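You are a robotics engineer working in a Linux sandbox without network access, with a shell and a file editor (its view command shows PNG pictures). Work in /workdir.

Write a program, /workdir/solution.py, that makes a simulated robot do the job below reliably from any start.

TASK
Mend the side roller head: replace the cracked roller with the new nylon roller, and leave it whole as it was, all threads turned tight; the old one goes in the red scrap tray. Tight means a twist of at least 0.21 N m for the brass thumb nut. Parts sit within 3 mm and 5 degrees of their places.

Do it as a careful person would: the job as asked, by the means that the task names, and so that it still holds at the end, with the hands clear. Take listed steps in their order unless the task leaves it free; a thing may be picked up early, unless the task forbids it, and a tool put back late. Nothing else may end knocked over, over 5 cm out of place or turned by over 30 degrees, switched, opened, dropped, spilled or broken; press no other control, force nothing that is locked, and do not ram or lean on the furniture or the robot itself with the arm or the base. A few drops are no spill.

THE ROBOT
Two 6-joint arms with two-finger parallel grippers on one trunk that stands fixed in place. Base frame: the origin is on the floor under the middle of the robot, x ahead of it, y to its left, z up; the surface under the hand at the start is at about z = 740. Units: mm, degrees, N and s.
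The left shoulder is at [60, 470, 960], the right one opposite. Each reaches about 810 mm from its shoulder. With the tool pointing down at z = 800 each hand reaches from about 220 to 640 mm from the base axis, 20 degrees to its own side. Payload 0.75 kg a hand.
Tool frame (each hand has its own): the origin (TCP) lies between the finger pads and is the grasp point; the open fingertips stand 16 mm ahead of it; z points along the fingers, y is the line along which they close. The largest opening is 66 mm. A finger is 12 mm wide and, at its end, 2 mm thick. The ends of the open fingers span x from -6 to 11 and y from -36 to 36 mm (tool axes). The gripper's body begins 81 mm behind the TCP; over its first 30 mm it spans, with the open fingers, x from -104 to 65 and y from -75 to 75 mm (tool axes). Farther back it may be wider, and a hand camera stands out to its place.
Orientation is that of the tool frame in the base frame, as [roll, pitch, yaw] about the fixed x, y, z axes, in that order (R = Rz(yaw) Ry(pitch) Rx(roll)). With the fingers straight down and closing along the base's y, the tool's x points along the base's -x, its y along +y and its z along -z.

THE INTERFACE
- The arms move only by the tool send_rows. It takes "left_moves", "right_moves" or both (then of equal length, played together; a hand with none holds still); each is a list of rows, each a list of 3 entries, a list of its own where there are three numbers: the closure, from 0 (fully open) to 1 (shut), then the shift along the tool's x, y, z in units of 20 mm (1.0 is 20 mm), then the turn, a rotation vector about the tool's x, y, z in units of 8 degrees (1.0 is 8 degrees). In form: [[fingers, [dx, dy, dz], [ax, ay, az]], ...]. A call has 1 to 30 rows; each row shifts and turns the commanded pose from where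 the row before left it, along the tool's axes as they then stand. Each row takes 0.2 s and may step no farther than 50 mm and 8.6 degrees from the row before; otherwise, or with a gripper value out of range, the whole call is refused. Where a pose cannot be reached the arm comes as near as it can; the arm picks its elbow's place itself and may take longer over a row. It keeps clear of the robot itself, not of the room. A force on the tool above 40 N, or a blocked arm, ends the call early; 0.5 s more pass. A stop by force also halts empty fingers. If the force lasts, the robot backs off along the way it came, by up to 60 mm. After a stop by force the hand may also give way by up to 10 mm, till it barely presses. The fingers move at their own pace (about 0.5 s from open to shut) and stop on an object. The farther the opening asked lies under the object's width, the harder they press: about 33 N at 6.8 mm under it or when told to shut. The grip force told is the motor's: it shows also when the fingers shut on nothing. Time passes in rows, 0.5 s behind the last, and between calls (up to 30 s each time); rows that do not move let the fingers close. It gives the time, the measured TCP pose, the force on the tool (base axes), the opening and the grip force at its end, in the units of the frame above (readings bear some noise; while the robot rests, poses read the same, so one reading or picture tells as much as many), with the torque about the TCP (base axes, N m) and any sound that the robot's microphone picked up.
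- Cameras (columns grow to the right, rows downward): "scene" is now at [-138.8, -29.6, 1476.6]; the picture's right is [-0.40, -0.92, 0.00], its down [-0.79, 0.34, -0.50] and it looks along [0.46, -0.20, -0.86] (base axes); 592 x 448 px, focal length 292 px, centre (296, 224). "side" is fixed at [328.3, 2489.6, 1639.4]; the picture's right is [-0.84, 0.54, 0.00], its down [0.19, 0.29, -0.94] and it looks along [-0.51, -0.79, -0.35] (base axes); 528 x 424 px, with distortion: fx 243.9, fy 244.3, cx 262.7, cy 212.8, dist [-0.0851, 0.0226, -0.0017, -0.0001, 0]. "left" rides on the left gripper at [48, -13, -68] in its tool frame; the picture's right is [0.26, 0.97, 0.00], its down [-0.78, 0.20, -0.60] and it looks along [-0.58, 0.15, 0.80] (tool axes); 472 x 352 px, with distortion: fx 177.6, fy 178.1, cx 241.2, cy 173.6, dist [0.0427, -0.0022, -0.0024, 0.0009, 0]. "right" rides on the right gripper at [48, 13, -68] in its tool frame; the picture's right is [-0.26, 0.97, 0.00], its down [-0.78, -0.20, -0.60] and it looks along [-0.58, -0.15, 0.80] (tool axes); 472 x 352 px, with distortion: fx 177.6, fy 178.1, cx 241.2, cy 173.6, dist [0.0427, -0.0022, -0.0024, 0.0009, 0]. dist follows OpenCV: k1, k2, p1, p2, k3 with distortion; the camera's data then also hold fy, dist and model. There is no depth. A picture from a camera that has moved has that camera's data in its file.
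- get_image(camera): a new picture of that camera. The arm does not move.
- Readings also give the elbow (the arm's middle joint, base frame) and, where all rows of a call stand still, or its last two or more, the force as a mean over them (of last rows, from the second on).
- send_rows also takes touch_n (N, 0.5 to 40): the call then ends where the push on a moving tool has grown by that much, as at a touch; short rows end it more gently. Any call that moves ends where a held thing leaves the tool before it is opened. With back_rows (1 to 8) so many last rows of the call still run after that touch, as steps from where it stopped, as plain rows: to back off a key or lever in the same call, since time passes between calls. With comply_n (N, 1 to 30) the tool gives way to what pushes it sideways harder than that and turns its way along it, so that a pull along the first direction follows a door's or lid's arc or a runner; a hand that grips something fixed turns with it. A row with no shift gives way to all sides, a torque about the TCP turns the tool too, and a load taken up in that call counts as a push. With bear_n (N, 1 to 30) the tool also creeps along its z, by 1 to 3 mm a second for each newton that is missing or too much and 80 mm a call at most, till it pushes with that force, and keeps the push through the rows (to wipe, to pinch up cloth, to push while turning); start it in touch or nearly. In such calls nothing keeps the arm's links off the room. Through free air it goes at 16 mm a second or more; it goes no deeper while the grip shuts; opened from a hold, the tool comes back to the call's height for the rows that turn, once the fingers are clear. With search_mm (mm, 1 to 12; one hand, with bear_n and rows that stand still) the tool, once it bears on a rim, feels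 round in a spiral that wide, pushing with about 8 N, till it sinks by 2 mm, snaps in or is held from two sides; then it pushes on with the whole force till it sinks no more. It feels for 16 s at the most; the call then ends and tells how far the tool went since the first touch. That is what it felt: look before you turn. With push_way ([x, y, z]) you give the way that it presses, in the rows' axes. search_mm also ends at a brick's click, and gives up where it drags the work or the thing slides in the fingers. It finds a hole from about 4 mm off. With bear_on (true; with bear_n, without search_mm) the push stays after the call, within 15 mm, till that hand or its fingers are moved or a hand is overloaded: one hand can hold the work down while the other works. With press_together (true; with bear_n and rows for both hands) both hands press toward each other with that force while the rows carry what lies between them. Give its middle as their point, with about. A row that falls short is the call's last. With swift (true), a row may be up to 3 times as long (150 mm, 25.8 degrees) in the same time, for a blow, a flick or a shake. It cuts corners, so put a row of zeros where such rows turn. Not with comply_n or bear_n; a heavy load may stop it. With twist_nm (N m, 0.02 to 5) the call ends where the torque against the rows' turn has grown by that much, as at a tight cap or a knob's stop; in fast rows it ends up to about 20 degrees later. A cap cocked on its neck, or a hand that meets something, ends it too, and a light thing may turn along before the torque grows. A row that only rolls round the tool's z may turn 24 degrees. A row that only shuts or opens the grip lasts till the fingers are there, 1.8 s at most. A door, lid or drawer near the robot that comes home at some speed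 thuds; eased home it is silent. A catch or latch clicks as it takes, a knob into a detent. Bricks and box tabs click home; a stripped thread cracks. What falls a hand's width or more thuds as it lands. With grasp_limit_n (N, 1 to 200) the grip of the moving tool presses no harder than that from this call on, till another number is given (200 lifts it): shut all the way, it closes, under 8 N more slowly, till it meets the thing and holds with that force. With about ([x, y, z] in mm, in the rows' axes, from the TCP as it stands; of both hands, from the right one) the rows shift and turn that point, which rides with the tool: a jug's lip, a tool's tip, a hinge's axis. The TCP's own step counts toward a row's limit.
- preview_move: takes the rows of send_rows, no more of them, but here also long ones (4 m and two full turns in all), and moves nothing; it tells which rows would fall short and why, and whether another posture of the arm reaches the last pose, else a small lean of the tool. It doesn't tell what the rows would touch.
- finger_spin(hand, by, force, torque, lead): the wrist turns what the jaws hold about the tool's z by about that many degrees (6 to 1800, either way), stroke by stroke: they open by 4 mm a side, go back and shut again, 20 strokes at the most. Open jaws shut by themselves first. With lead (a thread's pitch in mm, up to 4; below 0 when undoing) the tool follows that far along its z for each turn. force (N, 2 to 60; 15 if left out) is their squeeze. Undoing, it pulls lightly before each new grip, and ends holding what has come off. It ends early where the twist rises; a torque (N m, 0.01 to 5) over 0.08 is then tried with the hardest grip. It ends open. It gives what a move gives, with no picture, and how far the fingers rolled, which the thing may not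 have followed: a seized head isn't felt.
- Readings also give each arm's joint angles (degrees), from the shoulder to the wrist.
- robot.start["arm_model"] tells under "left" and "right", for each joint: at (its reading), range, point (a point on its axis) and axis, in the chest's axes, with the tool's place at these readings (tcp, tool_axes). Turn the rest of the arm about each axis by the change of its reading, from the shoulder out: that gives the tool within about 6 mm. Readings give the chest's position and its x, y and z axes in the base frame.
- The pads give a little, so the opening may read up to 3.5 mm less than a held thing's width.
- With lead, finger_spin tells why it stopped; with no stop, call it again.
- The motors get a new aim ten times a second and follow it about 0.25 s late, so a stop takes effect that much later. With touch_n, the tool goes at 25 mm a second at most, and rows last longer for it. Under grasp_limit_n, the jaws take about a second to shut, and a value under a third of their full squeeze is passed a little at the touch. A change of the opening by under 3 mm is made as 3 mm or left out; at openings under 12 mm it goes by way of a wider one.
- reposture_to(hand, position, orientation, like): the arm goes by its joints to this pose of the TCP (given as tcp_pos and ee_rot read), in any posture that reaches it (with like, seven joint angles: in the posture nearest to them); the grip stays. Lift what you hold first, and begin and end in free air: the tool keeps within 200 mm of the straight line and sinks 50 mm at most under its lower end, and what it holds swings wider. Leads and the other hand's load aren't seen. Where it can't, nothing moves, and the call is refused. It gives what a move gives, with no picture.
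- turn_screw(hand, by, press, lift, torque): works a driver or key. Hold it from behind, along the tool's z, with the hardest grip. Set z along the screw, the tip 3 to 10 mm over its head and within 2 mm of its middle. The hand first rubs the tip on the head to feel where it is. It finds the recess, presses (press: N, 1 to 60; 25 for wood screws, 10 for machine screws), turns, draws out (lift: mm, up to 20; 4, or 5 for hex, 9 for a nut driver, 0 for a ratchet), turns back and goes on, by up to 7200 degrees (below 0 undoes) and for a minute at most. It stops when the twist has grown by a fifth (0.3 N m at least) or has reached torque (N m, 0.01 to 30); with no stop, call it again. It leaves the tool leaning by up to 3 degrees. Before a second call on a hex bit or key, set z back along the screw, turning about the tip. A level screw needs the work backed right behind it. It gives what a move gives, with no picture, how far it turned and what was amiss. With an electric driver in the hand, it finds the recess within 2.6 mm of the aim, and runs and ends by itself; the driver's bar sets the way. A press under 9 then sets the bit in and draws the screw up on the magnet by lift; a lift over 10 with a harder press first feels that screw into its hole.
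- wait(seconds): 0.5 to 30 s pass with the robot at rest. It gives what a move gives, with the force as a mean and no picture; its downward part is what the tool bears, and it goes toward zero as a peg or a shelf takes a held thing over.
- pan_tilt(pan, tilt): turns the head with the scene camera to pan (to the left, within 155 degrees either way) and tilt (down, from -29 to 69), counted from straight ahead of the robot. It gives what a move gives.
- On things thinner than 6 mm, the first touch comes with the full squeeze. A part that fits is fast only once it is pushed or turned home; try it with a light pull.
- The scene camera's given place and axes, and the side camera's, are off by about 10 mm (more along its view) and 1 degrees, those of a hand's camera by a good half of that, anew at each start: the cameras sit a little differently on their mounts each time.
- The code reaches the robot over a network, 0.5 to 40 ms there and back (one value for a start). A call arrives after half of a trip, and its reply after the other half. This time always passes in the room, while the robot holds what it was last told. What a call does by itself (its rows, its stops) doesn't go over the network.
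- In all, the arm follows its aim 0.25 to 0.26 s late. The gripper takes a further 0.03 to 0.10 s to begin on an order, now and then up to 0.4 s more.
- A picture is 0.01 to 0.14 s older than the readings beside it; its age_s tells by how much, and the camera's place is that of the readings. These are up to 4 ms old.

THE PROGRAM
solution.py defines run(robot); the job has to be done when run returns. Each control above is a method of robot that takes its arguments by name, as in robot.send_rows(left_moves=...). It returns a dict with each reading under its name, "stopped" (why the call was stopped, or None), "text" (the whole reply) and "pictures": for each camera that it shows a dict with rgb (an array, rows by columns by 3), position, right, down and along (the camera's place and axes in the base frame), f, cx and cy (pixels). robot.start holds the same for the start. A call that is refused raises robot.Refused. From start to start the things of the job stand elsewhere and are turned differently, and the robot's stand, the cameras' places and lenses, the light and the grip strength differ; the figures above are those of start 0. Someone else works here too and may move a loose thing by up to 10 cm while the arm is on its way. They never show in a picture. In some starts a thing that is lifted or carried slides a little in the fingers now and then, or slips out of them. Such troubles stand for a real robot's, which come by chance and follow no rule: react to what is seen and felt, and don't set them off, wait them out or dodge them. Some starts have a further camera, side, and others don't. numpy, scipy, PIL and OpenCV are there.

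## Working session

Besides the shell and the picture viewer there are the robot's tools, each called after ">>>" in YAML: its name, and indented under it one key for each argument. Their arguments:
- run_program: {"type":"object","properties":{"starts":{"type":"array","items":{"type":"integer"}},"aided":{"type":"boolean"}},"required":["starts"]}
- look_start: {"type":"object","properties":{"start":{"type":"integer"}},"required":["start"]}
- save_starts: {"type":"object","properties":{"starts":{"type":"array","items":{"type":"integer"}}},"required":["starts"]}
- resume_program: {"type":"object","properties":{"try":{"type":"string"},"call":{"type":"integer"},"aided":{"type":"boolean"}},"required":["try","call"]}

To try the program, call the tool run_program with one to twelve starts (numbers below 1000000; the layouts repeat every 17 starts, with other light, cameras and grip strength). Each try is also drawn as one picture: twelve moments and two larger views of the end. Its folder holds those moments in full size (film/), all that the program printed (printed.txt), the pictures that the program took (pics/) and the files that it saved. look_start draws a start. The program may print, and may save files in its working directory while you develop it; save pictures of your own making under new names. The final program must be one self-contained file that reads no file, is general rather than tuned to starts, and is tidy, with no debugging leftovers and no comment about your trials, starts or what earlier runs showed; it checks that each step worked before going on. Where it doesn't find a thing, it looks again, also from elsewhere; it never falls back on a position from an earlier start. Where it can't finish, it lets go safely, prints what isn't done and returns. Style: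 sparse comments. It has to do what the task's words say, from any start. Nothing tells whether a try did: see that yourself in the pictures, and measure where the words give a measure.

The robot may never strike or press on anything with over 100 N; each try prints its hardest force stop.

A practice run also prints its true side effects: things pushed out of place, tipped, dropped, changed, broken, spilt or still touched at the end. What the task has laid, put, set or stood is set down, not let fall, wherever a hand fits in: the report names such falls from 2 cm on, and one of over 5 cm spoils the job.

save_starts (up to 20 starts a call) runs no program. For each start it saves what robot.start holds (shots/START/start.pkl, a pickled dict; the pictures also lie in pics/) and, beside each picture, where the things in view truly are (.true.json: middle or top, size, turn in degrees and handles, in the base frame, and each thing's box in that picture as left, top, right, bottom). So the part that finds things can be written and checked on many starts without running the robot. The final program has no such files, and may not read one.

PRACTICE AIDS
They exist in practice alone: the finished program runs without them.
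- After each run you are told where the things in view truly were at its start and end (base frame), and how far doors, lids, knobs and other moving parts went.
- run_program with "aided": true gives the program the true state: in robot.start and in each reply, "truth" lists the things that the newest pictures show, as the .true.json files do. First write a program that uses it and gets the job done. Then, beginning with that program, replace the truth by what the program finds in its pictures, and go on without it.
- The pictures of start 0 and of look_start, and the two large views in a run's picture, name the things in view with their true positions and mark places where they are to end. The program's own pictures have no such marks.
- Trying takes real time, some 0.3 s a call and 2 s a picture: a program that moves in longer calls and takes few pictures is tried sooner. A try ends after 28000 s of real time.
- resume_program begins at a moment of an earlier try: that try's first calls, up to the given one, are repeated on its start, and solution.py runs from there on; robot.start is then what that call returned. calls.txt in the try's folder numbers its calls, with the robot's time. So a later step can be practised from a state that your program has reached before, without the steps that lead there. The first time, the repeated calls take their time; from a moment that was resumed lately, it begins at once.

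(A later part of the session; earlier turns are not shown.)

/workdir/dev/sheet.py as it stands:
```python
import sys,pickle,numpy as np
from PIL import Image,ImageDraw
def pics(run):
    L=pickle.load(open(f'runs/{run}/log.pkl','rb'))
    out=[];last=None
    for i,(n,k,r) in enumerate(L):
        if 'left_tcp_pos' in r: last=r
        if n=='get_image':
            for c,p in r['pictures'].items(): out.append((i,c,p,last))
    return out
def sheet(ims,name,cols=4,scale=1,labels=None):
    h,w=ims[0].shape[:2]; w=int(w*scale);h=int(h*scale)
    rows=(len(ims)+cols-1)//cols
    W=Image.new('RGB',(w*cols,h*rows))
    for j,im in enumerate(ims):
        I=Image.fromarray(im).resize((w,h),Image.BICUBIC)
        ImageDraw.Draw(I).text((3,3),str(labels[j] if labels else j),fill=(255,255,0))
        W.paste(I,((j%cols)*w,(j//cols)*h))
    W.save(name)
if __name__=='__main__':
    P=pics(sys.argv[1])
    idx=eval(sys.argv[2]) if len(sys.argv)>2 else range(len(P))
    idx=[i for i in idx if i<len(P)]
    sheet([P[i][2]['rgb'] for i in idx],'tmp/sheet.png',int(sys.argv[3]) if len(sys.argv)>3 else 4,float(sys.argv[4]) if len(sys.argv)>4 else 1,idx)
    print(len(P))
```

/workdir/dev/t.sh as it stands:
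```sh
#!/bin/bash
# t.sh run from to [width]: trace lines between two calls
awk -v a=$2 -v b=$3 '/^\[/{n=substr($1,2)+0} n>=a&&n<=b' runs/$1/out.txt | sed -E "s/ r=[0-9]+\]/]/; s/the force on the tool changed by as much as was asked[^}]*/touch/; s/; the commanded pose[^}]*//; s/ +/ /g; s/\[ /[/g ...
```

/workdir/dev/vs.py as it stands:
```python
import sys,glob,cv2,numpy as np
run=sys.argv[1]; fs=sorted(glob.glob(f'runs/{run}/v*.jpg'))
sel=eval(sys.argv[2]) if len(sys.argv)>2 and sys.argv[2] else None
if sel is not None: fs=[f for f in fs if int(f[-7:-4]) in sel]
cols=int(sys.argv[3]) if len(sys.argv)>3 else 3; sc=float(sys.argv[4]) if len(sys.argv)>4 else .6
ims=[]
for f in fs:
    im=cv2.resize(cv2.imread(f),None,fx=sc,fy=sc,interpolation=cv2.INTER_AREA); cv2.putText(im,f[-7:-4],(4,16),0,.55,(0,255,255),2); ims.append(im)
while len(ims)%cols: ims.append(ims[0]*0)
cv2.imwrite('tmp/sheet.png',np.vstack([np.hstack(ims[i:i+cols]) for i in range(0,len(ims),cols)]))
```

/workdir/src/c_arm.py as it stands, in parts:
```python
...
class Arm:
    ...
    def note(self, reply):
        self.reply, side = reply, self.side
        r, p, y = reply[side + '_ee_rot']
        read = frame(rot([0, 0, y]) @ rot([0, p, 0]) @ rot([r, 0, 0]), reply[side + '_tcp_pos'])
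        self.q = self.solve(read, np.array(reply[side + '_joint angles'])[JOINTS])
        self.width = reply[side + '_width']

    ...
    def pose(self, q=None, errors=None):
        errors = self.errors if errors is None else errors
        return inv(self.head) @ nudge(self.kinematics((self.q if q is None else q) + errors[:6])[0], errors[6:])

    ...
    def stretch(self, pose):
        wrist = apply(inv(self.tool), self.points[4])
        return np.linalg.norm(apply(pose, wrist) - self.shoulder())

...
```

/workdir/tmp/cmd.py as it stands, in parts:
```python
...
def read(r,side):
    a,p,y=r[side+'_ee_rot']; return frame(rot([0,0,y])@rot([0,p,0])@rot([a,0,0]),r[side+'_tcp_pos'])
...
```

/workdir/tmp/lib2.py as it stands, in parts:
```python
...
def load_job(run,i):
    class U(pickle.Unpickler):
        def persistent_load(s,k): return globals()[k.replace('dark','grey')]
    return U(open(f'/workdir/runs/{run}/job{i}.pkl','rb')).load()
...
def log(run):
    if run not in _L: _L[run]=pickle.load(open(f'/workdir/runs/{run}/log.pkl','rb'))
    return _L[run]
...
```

```bash
cd /workdir; cat > tmp/q16.py <<'E'
exec(open('/workdir/tmp/lib2.py').read())
run=sys.argv[1]; L=log(run); j=load_job(run,int(sys.argv[2])); arm=getattr(j,sys.argv[3])
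print(arm.errors, arm.limits.T)
for n in range(int(sys.argv[4]),int(sys.argv[5])):
    name,k,r=L[n]
    if name=='get_image':
        t=[(t['name'][:10],t.get('centre') or t.get('top')) for t in r.get('truth') or [] if 'head' in t['name']]
        print(n,'img',t); continue
    arm.note(r); print(n,np.array(r[arm.side+'_joint angles']),arm.q, arm.pose()[:3,3], round(arm.stretch(arm.pose())), r[arm.side+'_ft_force'])
E
python tmp/q16.py 026_start16 7 right 226 297
```

```text
[-0.2   0.14  0.07  1.23  1.78 -0.95  0.38  0.03  0.24  0.05 -0.04 -0.05] [[-175. -104.    2. -175. -105. -175.]
 [ 175.   70.  178.  175.  126.  175.]]
226 img []
227 [42.8 46.3  0.  40.8 -0.9 86.2  0.6] [42.86 46.4  40.75 -0.97 86.3   0.59] [-10.42 -13.15 200.33] 586 [-1.8, -1.2, -0.2]
228 img []
229 [43.5 53.7  0.  32.4 -1.4 88.4  1.1] [43.46 53.61 32.52 -1.41 88.34  1.08] [ -3.02   0.17 171.63] 596 [-5.3, -5.0, -3.6]
230 img []
231 [43.5 54.3  0.  31.9 -1.6 88.5  1.1] [43.46 54.35 31.75 -1.61 88.57  1.07] [ -1.84   0.25 168.13] 596 [-4.3, -3.9, -0.9]
232 [43.5 54.6  0.  33.4 -2.  87.   1.1] [43.49 54.33 33.89 -2.   86.75  1.08] [ -1.63  -0.89 157.04] 594 [2.9, 3.1, -0.4]
233 [43.5 54.6  0.  34.1 -2.  86.2  1.1] [43.47 54.43 34.46 -2.   85.99  1.09] [ -1.06  -0.61 153.12] 594 [1.0, 1.2, 0.3]
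234 [43.5 54.7  0.  34.5 -2.  85.6  1.1] [43.5  54.45 34.86 -2.01 85.37  1.13] [ -0.67   0.08 150.9 ] 593 [2.3, 1.2, 0.1]
235 [43.5 54.8  0.  39.4 -2.1 80.5  1.1] [43.47 54.75 39.47 -2.12 80.46  1.2 ] [ -0.54  -0.53 123.69] 588 [-3.9, -4.4, -1.3]
236 [43.5 54.8  0.  39.6 -2.1 80.3  1.1] [43.47 54.83 39.48 -2.12 80.36  1.2 ] [ -0.45  -0.43 122.79] 588 [-3.0, -2.2, -2.3]
237 [43.2 62.2  0.  35.5 -1.4 80.4  0.6] [43.21 62.09 35.63 -1.44 80.33  0.63] [-0.77 -0.91 68.32] 592 [-4.7, -5.6, -1.2]
238 [43.2 61.1  0.  37.4 -1.5 78.9  0.6] [43.26 61.02 37.61 -1.56 78.83  0.74] [-1.05 -1.04 69.15] 590 [-6.1, -5.3, -1.4]
239 [43.2 58.9  0.  42.  -1.4 75.5  0.5] [43.21 58.84 42.05 -1.36 75.45  0.53] [-2.53 -2.26 68.55] 584 [-2.3, -4.8, 3.1]
240 [43.2 58.4  0.  42.5 -1.4 75.1  0.5] [43.21 58.35 42.61 -1.37 75.09  0.54] [-2.51 -2.17 70.72] 583 [-5.2, -4.5, -0.9]
241 [43.3 55.   0.  33.8 -1.7 86.5  0.6] [43.27 54.96 33.82 -1.65 86.47  0.54] [ -0.59  -1.38 150.99] 594 [0.3, -0.7, -2.2]
242 [43.3 54.4  0.  33.9 -1.7 86.6  0.6] [43.27 54.29 34.01 -1.65 86.55  0.54] [ -0.64  -1.47 156.84] 594 [4.6, 4.1, -1.0]
243 img []
244 [43.1 47.2  0.  40.1 -1.1 89.3  0.6] [43.15 47.18 40.16 -1.15 89.21  0.64] [-18.3  -17.26 195.22] 587 [5.2, 4.6, -0.6]
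245 img []
246 [43.  59.3  0.  19.8 -1.  97.8  0.7] [43.03 59.05 20.21 -0.96 97.6   0.68] [ -2.25  -3.18 180.14] 604 [-3.5, -2.8, -1.5]
247 img []
248 [43.1 47.9  0.  39.5 -1.2 89.7  1.1] [43.08 47.8  39.73 -1.17 89.54  1.16] [-17.83 -17.87 191.48] 587 [6.3, 6.0, -0.2]
249 img []
250 [43.  58.8  0.  21.  -1.1 96.8  1.1] [43.06 58.81 21.06 -1.19 96.8   1.19] [ -1.37  -2.98 178.2 ] 604 [-3.6, -3.6, -1.8]
251 img []
252 [43.1 47.8  0.  39.8 -1.1 89.2  0.4] [43.08 47.72 39.89 -1.13 89.14  0.47] [-17.23 -17.17 191.34] 587 [6.5, 5.6, 0.4]
253 img []
254 [43.  57.8  0.  23.3 -1.  96.   0.7] [43.05 57.6  23.72 -0.96 95.73  0.83] [ -3.6   -4.07 176.67] 602 [-4.0, -5.0, -1.8]
255 img []
256 [43.1 59.7  0.  22.1 -1.  94.8  0.8] [43.05 59.69 22.2  -0.96 94.77  0.75] [  0.43  -0.22 163.29] 603 [3.3, 2.8, -1.1]
257 [43.1 59.8  0.  23.  -1.  94.1  0.8] [43.02 59.86 22.91 -0.95 94.18  0.73] [  0.48  -0.53 157.83] 603 [-0.4, -0.4, -2.3]
258 [43.1 60.   0.  23.  -1.  93.5  0.5] [43.06 59.83 23.46 -1.04 93.26  0.48] [  1.67   0.66 155.26] 603 [4.4, 3.3, -1.7]
259 [43.1 58.6  0.  29.7 -1.1 88.2  0.5] [43.09 58.4  30.07 -1.14 87.98  0.51] [  1.3    0.4  135.44] 598 [-2.8, -3.4, -1.0]
260 [43.1 57.7  0.  32.4 -1.1 86.1  0.5] [43.13 57.6  32.62 -1.14 86.03  0.59] [  0.47   0.18 130.33] 595 [-5.1, -5.0, -1.6]
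261 [43.1 57.9  0.  31.8 -1.2 86.3  0.5] [43.14 57.94 31.67 -1.24 86.33  0.5 ] [  1.89   1.18 131.78] 596 [-4.0, -5.7, -1.4]
262 [43.1 60.7  0.  38.2 -1.  78.7  0.4] [43.07 60.64 38.29 -1.04 78.62  0.45] [-1.76 -2.   69.5 ] 589 [-2.6, -2.6, 0.3]
263 [43.1 60.7  0.  38.3 -1.  78.5  0.4] [43.06 60.6  38.41 -1.04 78.43  0.45] [-1.56 -1.9  69.29] 589 [4.7, 3.9, 5.3]
264 [43.2 58.2  0.  24.8 -1.3 93.1  0.7] [43.19 58.35 24.53 -1.37 93.28  0.79] [  0.44  -0.23 164.91] 602 [-4.2, -4.4, -1.7]
265 img []
266 [43.  48.3  0.  39.3 -0.8 90.6  0.6] [43.06 48.2  39.47 -0.83 90.48  0.63] [-20.46 -18.95 188.84] 588 [5.4, 6.1, -1.3]
267 img []
268 [43.  59.9  0.  17.6 -0.8 99.3  0.8] [42.98 59.7  18.06 -0.88 99.    0.92] [ -2.1   -3.37 184.54] 605 [-2.6, -2.3, -0.6]
269 img []
270 [43.  60.4  0.  16.9 -0.9 99.8  0.8] [42.99 60.27 17.23 -0.87 99.66  0.92] [ -2.71  -3.78 182.99] 605 [-3.1, -2.0, -1.0]
271 [43.  48.7  0.  39.8 -1.  89.1  0.8] [43.02 48.65 39.84 -1.05 89.07  0.91] [-17.2  -17.48 182.43] 587 [6.3, 6.6, -0.9]
272 [43.  47.9  0.  39.2 -0.8 91.2  0.8] [42.99 47.68 39.57 -0.83 91.01  0.85] [-21.34 -20.73 193.46] 588 [4.5, 3.7, -1.7]
273 img []
274 [43.  60.8  0.  16.5 -0.6 99.6  0.8] [42.97 61.01 16.1  -0.57 99.84  0.85] [ -2.21  -2.09 181.18] 605 [-3.2, -2.1, -0.4]
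275 img []
276 [43.  48.4  0.  38.5 -0.8 91.1  0.5] [42.97 48.36 38.68 -0.73 91.    0.54] [-19.64 -18.84 191.33] 589 [6.4, 6.1, -0.4]
277 img []
278 [43.  60.5  0.  16.9 -1.  99.1  0.9] [43.02 60.35 17.18 -0.99 99.03  0.94] [ -1.01  -2.28 182.4 ] 605 [-2.7, -2.4, -0.9]
279 img []
280 [43.  48.9  0.  38.1 -0.7 91.6  0.7] [43.05 48.79 38.29 -0.72 91.57  0.71] [-20.86 -18.95 189.21] 589 [6.3, 5.7, 0.2]
281 img []
282 [ 43.   61.7   0.   15.5  -0.8 100.4   0.8] [ 43.03  61.37  16.22  -0.86 100.06   0.86] [ -2.94  -3.3  176.84] 605 [-2.5, -1.8, -0.4]
283 img []
284 [43.  47.8  0.  39.3 -0.9 90.3  0.8] [43.03 47.74 39.47 -0.84 90.25  0.8 ] [-19.43 -18.45 193.36] 588 [6.2, 5.0, 0.6]
285 img []
286 [ 43.   62.6   0.   13.5  -0.9 101.3   0.7] [ 42.98  62.72  13.34  -0.86 101.39   0.69] [ -1.92  -3.   177.82] 606 [-0.7, -1.1, -0.8]
287 img []
288 [43.  62.1  0.  14.1 -0.7 99.5  0.7] [42.97 62.2  13.87 -0.68 99.58  0.73] [  1.82   1.1  180.59] 606 [-0.9, -0.5, 0.6]
289 [43.  61.7  0.  17.1 -0.6 98.6  0.7] [42.97 61.27 18.04 -0.65 98.04  0.76] [ -1.11  -1.41 168.61] 605 [0.2, 0.5, 0.6]
290 [43.  63.7  0.  14.  -0.6 99.2  0.7] [42.98 63.34 14.79 -0.66 98.82  0.75] [  1.28   0.87 164.04] 606 [-0.3, 0.7, -0.2]
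291 [43.  61.7  0.  20.7 -0.6 95.7  0.7] [42.96 61.47 20.98 -0.64 95.6   0.78] [ -0.86  -1.14 151.28] 604 [-0.7, -1.0, -2.5]
292 [42.9 62.1  0.  22.2 -0.6 94.3  0.7] [42.95 62.17 22.18 -0.63 94.4   0.78] [ -1.07  -1.36 137.86] 603 [6.0, 4.4, -1.9]
293 [42.9 61.8  0.  21.5 -0.6 94.9  0.7] [42.94 61.47 22.24 -0.64 94.44  0.76] [ -0.42  -1.04 144.79] 603 [-2.7, -1.5, -1.7]
294 [42.9 63.5  0.  32.6 -0.7 83.1  0.2] [42.9  63.39 32.86 -0.71 82.89  0.17] [-0.99 -2.03 69.4 ] 595 [3.2, 4.6, 4.1]
295 [43.  63.4  0.  32.5 -0.7 83.2  0.2] [42.97 63.31 32.79 -0.71 83.05  0.24] [-1.48 -1.53 70.6 ] 595 [-5.0, -3.4, -1.3]
296 [43.  63.5  0.  32.5 -0.7 83.2  0.2] [42.97 63.3  32.78 -0.71 83.06  0.24] [-1.48 -1.53 70.7 ] 595 [-4.1, -4.0, -1.2]
```

```bash
cd /workdir; dev/t.sh 026_start5 208 236 200; ls runs/026_start5/film runs/026_start5/pics | head -40; python - <<'E'
import cv2,numpy as np,glob
ims=[]
for r in ('026_start5','026_start3','025_start3','026_start7'):
    im=cv2.imread(f'runs/{r}/film.png'); print(im.shape)
E
```

```text
[208 t=332] observe R -> view head q0.78 n995 x[0.8 -0.9 0.3 -0. -0.2 -0.1]
[208 t=332] height_on_post R view new nylon roller -> 1.11 part q0.94 n156 x[-0.2 -0.1 1.1 0.7 -1. -0.] | part q0.94 n156 x[-0.3 -0.2 -4.5 0.7 -1.1 -0.] | part q0.29 n154 x[-0.2 -0.1 -3.8 0.1 -0.2 0.]
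[208 t=332] ===== checkpoint 8 call 208
[208 t=332] ===== refit the steel roller
[210 t=335] observe R -> view head q0.81 n948 x[0.2 -0.3 0.4 -0.1 -0.1 0.1]
[210 t=335] spot R view steel roller 250 -> True [-171.3 18.8 0.8] part q0.75 n162 x[-0.3 -0.6 0.8 0. 0.2 0.]
[210 t=335] plan_pick R steel roller 0 -> ([-171.3 18.8 0.8] [0. 0. 24.] True) tcp[-188.5 -9.7 156.2] w61.6 F[-2.0, -1.7, -0.1] tw0.01
[213 t=337] observe R -> view head q0.75 n389 x[0.3 0.1 0.7 -0.1 -0.1 0.]
[213 t=337] spot R view steel roller 0 -> True [-171.6 18.4 1.] part q0.86 n147 x[0.5 -0. 1. -0.2 -0.2 0.]
[216 t=341] clasp R steel roller [-171.6 18.4 1.] -> True tcp[-173.4 19.2 24.5] w44.2 load[-171.6 18.4 1.] tilt[0. -0.] F[0.6, 1.5, 7.7] tw-0.04
[218 t=342] observe R -> view part q0.73 n112 x[-0. -2. -0.1 0.4 0.3 0.] | head q0.73 n221 x[-0.2 0.2 0.5 0.1 -0.1 0.]
[219 t=344] NOTE {'stopped in row 5 (right hand)': 'the held thing left the tool} 
[219 t=344] slip_on R steel roller 64.00 RAISED Failed the steel roller has slipped out of the fingers
[219 t=344] FAILED TRY: the steel roller has slipped out of the fingers
[222 t=347] regain -> None
[224 t=348] observe R -> view head q0.83 n661 x[0.4 -0.7 -0.3 -0.1 -0. 0.]
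[224 t=348] spot R view steel roller 250 -> False [-175.9 16.8 0.] part q0.36 n87 x[-1.9 -0.1 0.5 -0.1 0. -0.] | part q0.14 n105 x[-0. 1.7 0.4 0. 0. 0.] | part q0.00 n161 x[-2.4 -2. 0.3 0. -0.1 -0.]
[226 t=351] observe R -> view head q0.83 n841 x[0.9 -0.4 0.8 0. -0.1 -0.]
[226 t=351] spot R view steel roller 250 -> False [-175.9 16.8 0.] part q0.61 n102 x[0.8 0.1 -0.4 -0.1 0. -0.] | part q0.34 n140 x[0.1 7.2 0.6 -0.2 -0.1 0.] | part q0.17 n161 x[0.3 6.1 0.6 -0.1 -0.1 0
[228 t=353] observe R -> view head q0.79 n969 x[0.4 0.4 0.1 0. -0.1 -0.]
[228 t=353] spot R view steel roller 250 -> False [-175.9 16.8 0.] part q1.00 n25 x[-1.9 1.9 0.8 0. -0. -0.] | part q0.63 n57 x[1. -0.3 -0.3 0. 0.1 0.] | part q0.00 n57 x[0.1 -0.1 -0. 0. -0. 0.]
[230 t=357] observe R -> view head q0.81 n339 x[0.7 -1.1 -0.1 -0.1 -0.1 -0.]
[230 t=357] spot R view steel roller 250 -> False [-175.9 16.8 0.] part q0.39 n167 x[-3.2 -1. 0.1 0.1 0.1 0.] | part q0.38 n162 x[-1.7 -1.2 -0.2 -0.1 -0.1 0.] | part q0.33 n145 x[-0.9 0.2 0.2 -0.1 0.1
[232 t=360] observe R -> view head q0.81 n1027 x[0.6 0.4 0.4 0. -0.1 -0.]
[232 t=360] spot R view steel roller 250 -> False [-175.9 16.8 0.] part q1.00 n25 x[1.1 2. -0.2 -0. 0. 0.] | part q0.67 n52 x[-0.5 -0. 0.2 -0. -0.1 0.]
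[234 t=363] observe R -> view head q0.84 n1136 x[0.8 -0.4 0.9 -0. -0.1 -0.]
[234 t=363] spot R view steel roller 250 -> False [-175.9 16.8 0.] part q1.00 n26 x[-1.5 4.5 1.5 -0.1 -0. -0.] | part q0.27 n163 x[-1.5 8.7 0.8 0. -0.1 0.] | part q0.00 n169 x[-1.1 -2. 0.1 0. -0. -0.]
[234 t=363] FAILED TRY: the steel roller is not to be seen
runs/026_start5/film:
00_0s.png
01_24s.png
02_43s.png
03_73s.png
04_104s.png
05_133s.png
06_163s.png
07_205s.png
08_257s.png
09_318s.png
10_378s.png
11_444s.png

runs/026_start5/pics:
000_left.json
000_left.png
000_right.json
000_right.png
000_scene.json
000_scene.png
000_side.json
000_side.png
003_left.json
003_left.png
006_left.json
006_left.png
010_right.json
010_right.png
013_right.json
013_right.png
015_right.json
015_right.png
017_right.json
017_right.png
020_right.json
020_right.png
024_left.json
024_left.png
026_left.json
(1000, 1280, 3)
(1000, 1280, 3)
(1000, 1280, 3)
(1000, 1280, 3)
```

View /workdir/runs/026_start5/film.png

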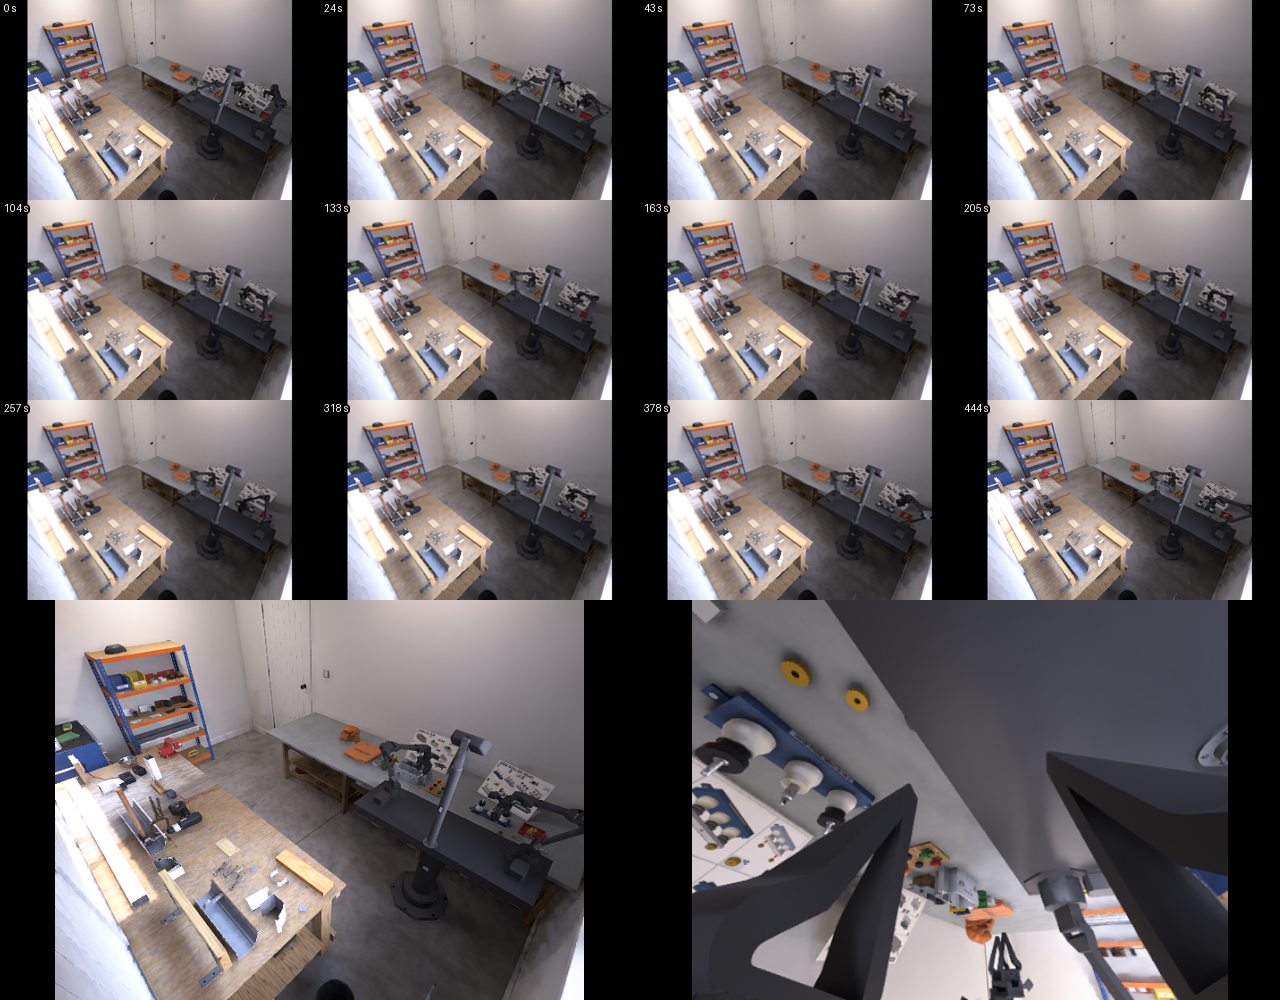

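```bash
cd /workdir; python dev/vs.py 026_start5 "[218,224,226,228,230,232,234]" 3 .5; cat runs/026_start5/printed.txt | cut -c1-400 | tail -30; python - <<'E'
exec(open('/workdir/tmp/lib2.py').read())
L=log('026_start5')
for n in range(216,240):
    name,k,r=L[n]
    if name=='get_image': print(n,[(t['name'][:14],t.get('centre'),t.get('tilt')) for t in r.get('truth') or [] if 'steel' in t['name']])
    else: print(n,r['time_s'],r['right_tcp_pos'],r['right_width'],{a:b for a,b in r.items() if a=='heard' or a.startswith('stopped in')})
E
```

```text
m, part, least)
    ~~~~~~~~~~~~^^^^^^^^^^^^^^^^^^
  File "solution.py", line 1061, in pick_up
    self.locate(arm, part)
    ~~~~~~~~~~~^^^^^^^^^^^
  File "solution.py", line 901, in locate
    raise Failed(f'the {part.name} is not to be seen')
<run_path>.Failed: the steel roller is not to be seen

216 341.4 [280.9, -162.9, 764.7] 44.2 {}
217 342.5 [278.1, -165.4, 788.9] 44.2 {}
218 [('steel roller', [450.0, -85.0, 818.0], 0), ('steel roller', [276.0, -153.0, 778.0], 1)]
219 344.1 [276.0, -163.8, 883.5] 0.0 {'stopped in row 5 (right hand)': 'the held thing left the tool; the commanded pose is now the measured one'}
220 345.2 [276.1, -164.1, 883.6] 0.0 {}
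221 346.3 [275.7, -163.8, 883.7] 9.9 {}
222 347.2 [274.8, -165.4, 896.2] 9.9 {}
223 348.1 [261.1, -188.5, 898.0] 9.9 {}
224 []
225 350.6 [240.6, -211.2, 1007.8] 9.9 {}
226 []
227 353.3 [251.1, -87.2, 1009.9] 9.9 {}
228 []
229 356.7 [230.2, -319.1, 1012.9] 9.9 {}
230 []
231 359.8 [360.2, -201.9, 1003.5] 9.9 {}
232 []
233 362.9 [157.3, -216.3, 1011.9] 9.9 {}
234 []
235 364.9 [157.2, -216.8, 1011.6] 9.9 {}
236 366.1 [156.9, -217.6, 1012.1] 20.0 {}
237 366.8 [156.3, -218.1, 1015.7] 20.0 {}
238 368.8 [256.2, -189.9, 891.8] 20.0 {}
239 []
```

View /workdir/tmp/sheet.png

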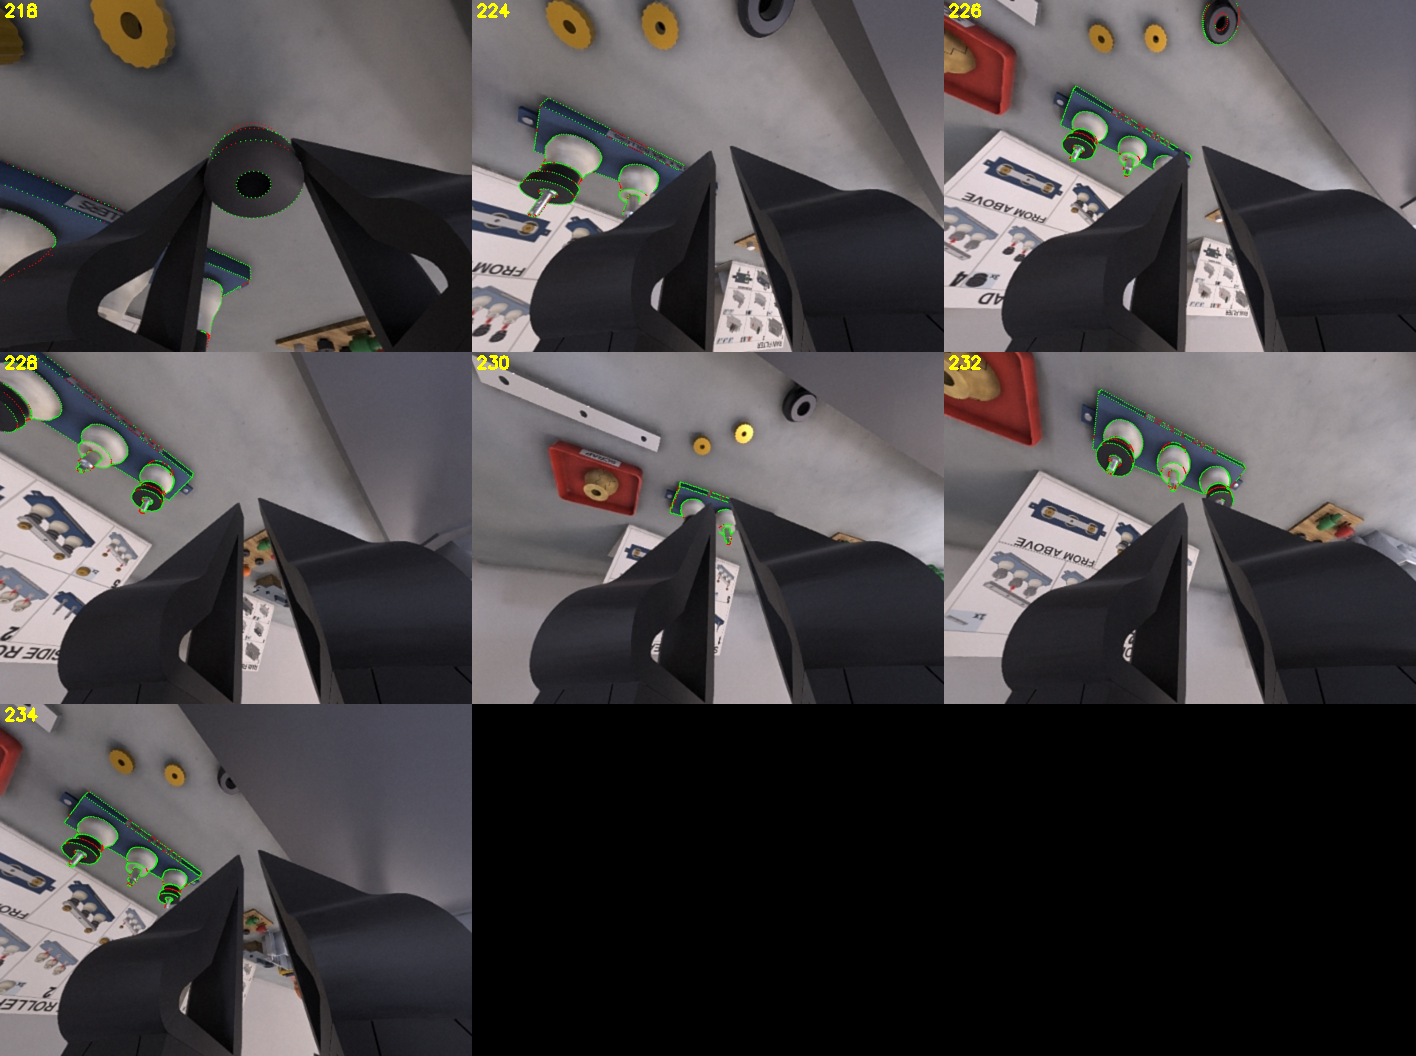

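```bash
cd /workdir; python - <<'E'
import cv2,numpy as np,glob
def pics(run,ns):
    out=[]
    for n in ns:
        f=glob.glob(f'runs/{run}/pics/{n:03d}_*.png')
        if f:
            im=cv2.imread(f[0]); im=cv2.resize(im,(472,352)); cv2.putText(im,f'{run} {n}',(4,16),0,.5,(0,255,255),1); out.append(im)
    return out
def after(run,n,k):
    ns=sorted(int(f.split('/')[-1][:3]) for f in glob.glob(f'runs/{run}/pics/*.png')); return pics(run,[m for m in ns if m>n][:k])
ims=after('025_start3',55,3)+after('026_start3',150,3)+after('026_start12',129,3)
cv2.imwrite('tmp/sheet.png',np.vstack([np.hstack(ims[i:i+3]) for i in range(0,9,3)]))
E
```

```text
(no output)
```

View /workdir/tmp/sheet.png

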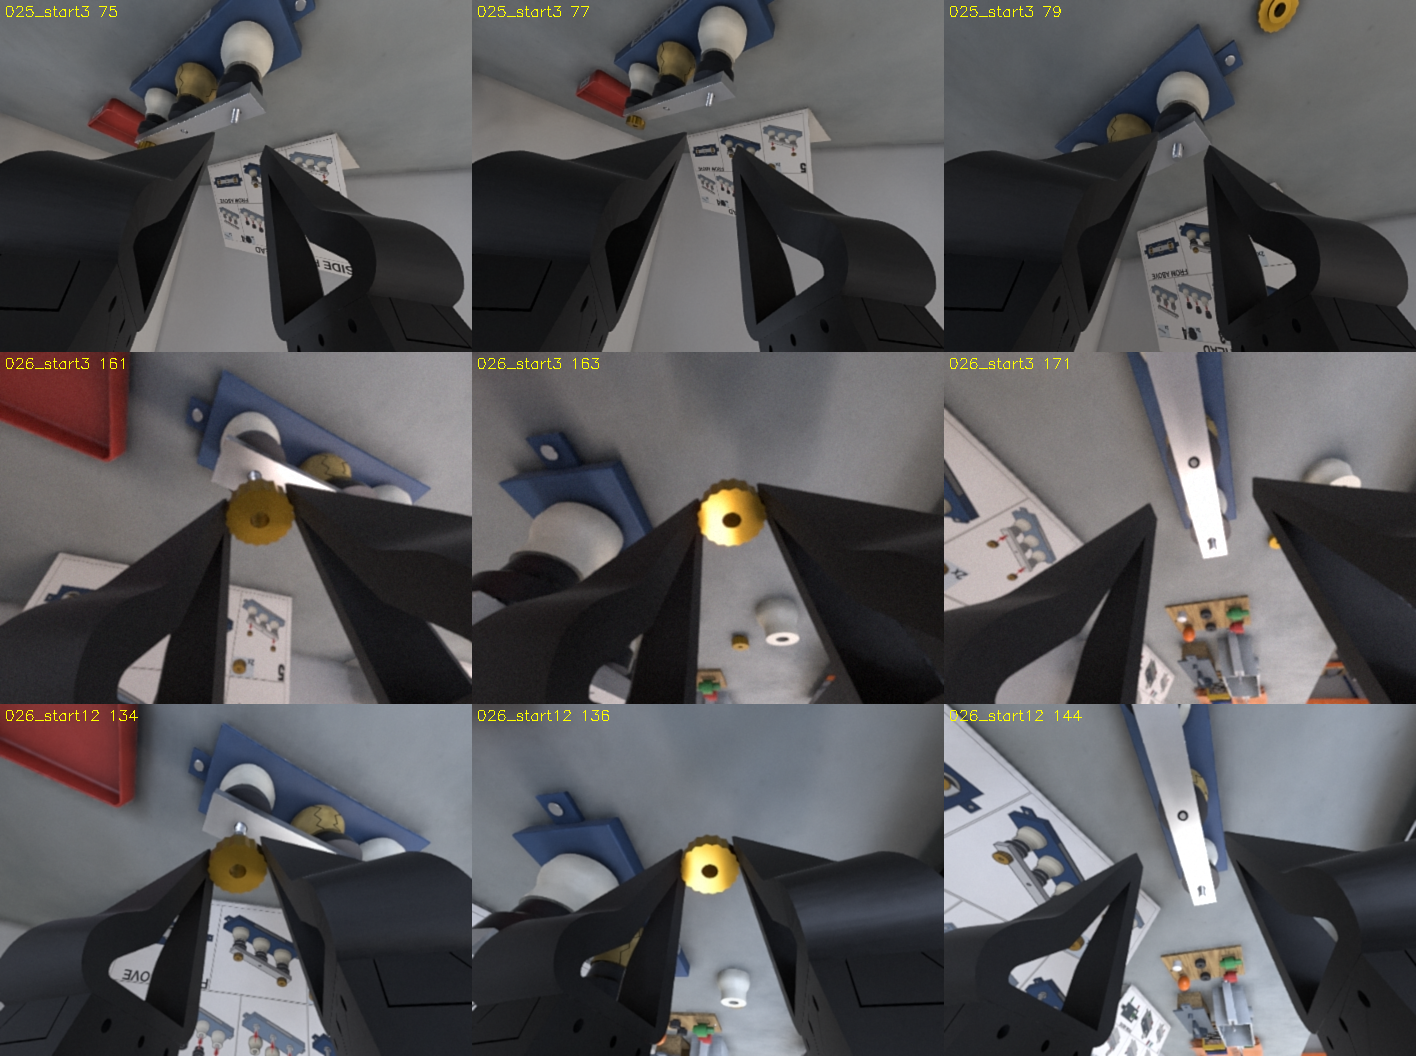

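View /workdir/start0/pics/000_scene.png

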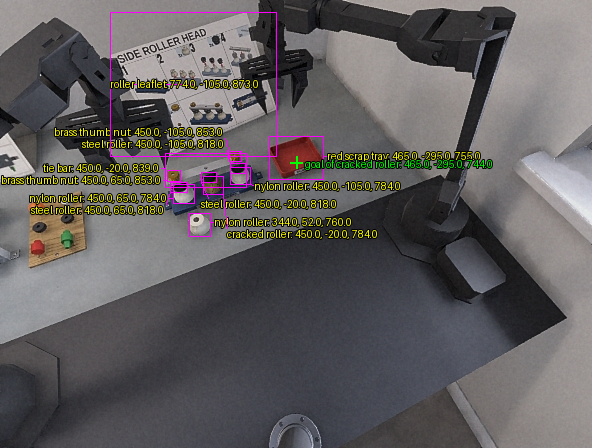

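```bash
cd /workdir; cat > tmp/after.py <<'E'
exec(open('/workdir/tmp/lib2.py').read())
ims=[]
for spec in sys.argv[1:]:
    run,n,k=spec.split(':'); L=log(run); c=0
    for m in range(int(n),len(L)):
        if L[m][0]=='get_image':
            im=L[m][2]['pictures'][L[m][1]['camera']]['rgb'][...,::-1].copy(); im=cv2.resize(im,(472,352)); cv2.putText(im,f'{run} {m}',(4,16),0,.5,(0,255,255),1); ims.append(im); c+=1
            if c>=int(k): break
while len(ims)%3: ims.append(ims[0]*0)
cv2.imwrite('tmp/sheet.png',np.vstack([np.hstack(ims[i:i+3]) for i in range(0,len(ims),3)]))
E
python tmp/after.py 025_start3:63:3 026_start3:150:3 026_start12:136:3; cat shots/0/pics/*scene.true.json 2>/dev/null | head -c 2500; ls shots | head -30
```

```text
{"time_s": 0.0, "things": [{"name": "nylon roller", "centre": [450.0, 65.0, 784.0], "size": [56.0, 56.0, 40.0], "yaw": -90.0, "tilt": 0, "foot_top_z": [764.0, 804.0], "box": [173, 184, 194, 203]}, {"name": "steel roller", "centre": [450.0, 65.0, 818.0], "size": [46.0, 46.0, 28.0], "yaw": -90.0, "tilt": 0, "foot_top_z": [804.0, 832.0], "box": [170, 182, 187, 192]}, {"name": "nylon roller", "centre": [344.0, 52.0, 760.0], "size": [56.0, 56.0, 40.0], "yaw": 110.0, "tilt": 0, "foot_top_z": [740.0, 780.0], "box": [189, 213, 210, 236]}, {"name": "steel roller", "centre": [450.0, -20.0, 818.0], "size": [46.0, 46.0, 28.0], "yaw": -90.0, "tilt": 0, "foot_top_z": [804.0, 832.0], "box": [201, 172, 216, 182]}, {"name": "nylon roller", "centre": [450.0, -105.0, 784.0], "size": [56.0, 56.0, 40.0], "yaw": -90.0, "tilt": 0, "foot_top_z": [764.0, 804.0], "box": [230, 167, 250, 184]}, {"name": "steel roller", "centre": [450.0, -105.0, 818.0], "size": [46.0, 46.0, 28.0], "yaw": -90.0, "tilt": 0, "foot_top_z": [804.0, 832.0], "box": [230, 163, 245, 173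]}, {"name": "tie bar", "centre": [450.0, -20.0, 839.0], "size": [220.0, 28.0, 12.0], "yaw": -90.0, "tilt": 0, "foot_top_z": [833.0, 845.0], "box": [165, 153, 246, 187]}, {"name": "brass thumb nut", "centre": [450.0, 65.0, 853.0], "size": [30.0, 30.0, 16.0], "yaw": -90.0, "tilt": 0, "foot_top_z": [845.0, 861.0], "box": [167, 170, 180, 181]}, {"name": "brass thumb nut", "centre": [450.0, -105.0, 853.0], "size": [30.0, 30.0, 16.0], "yaw": -90.0, "tilt": 0, "foot_top_z": [845.0, 861.0], "box": [229, 151, 241, 161]}, {"name": "cracked roller", "centre": [450.0, -20.0, 784.0], "size": [56.0, 56.0, 40.0], "yaw": -90.0, "tilt": 0, "foot_top_z": [764.0, 804.0], "box": [203, 176, 223, 194]}, {"name": "former scrap", "top": [465.0, -295.0, 744.0], "size": [134.0, 114.0], "yaw": -90.0}, {"name": "red scrap tray", "centre": [465.0, -295.0, 755.0], "size": [140.0, 120.0, 30.0], "yaw": -90.0, "tilt": 0, "foot_top_z": [740.0, 770.0], "box": [269, 136, 323, 179]}, {"name": "roller leaflet", "centre": [774.0, -105.0, 873.0], "size": [420.0, 193.0, 265.0], "yaw": -80.0, "tilt": 0, "foot_top_z": [740.0, 1005.0], "box": [110, 12, 276, 156]}]}0
1
10
11
12
13
14
15
16
2
3
4
5
6
7
8
9
```

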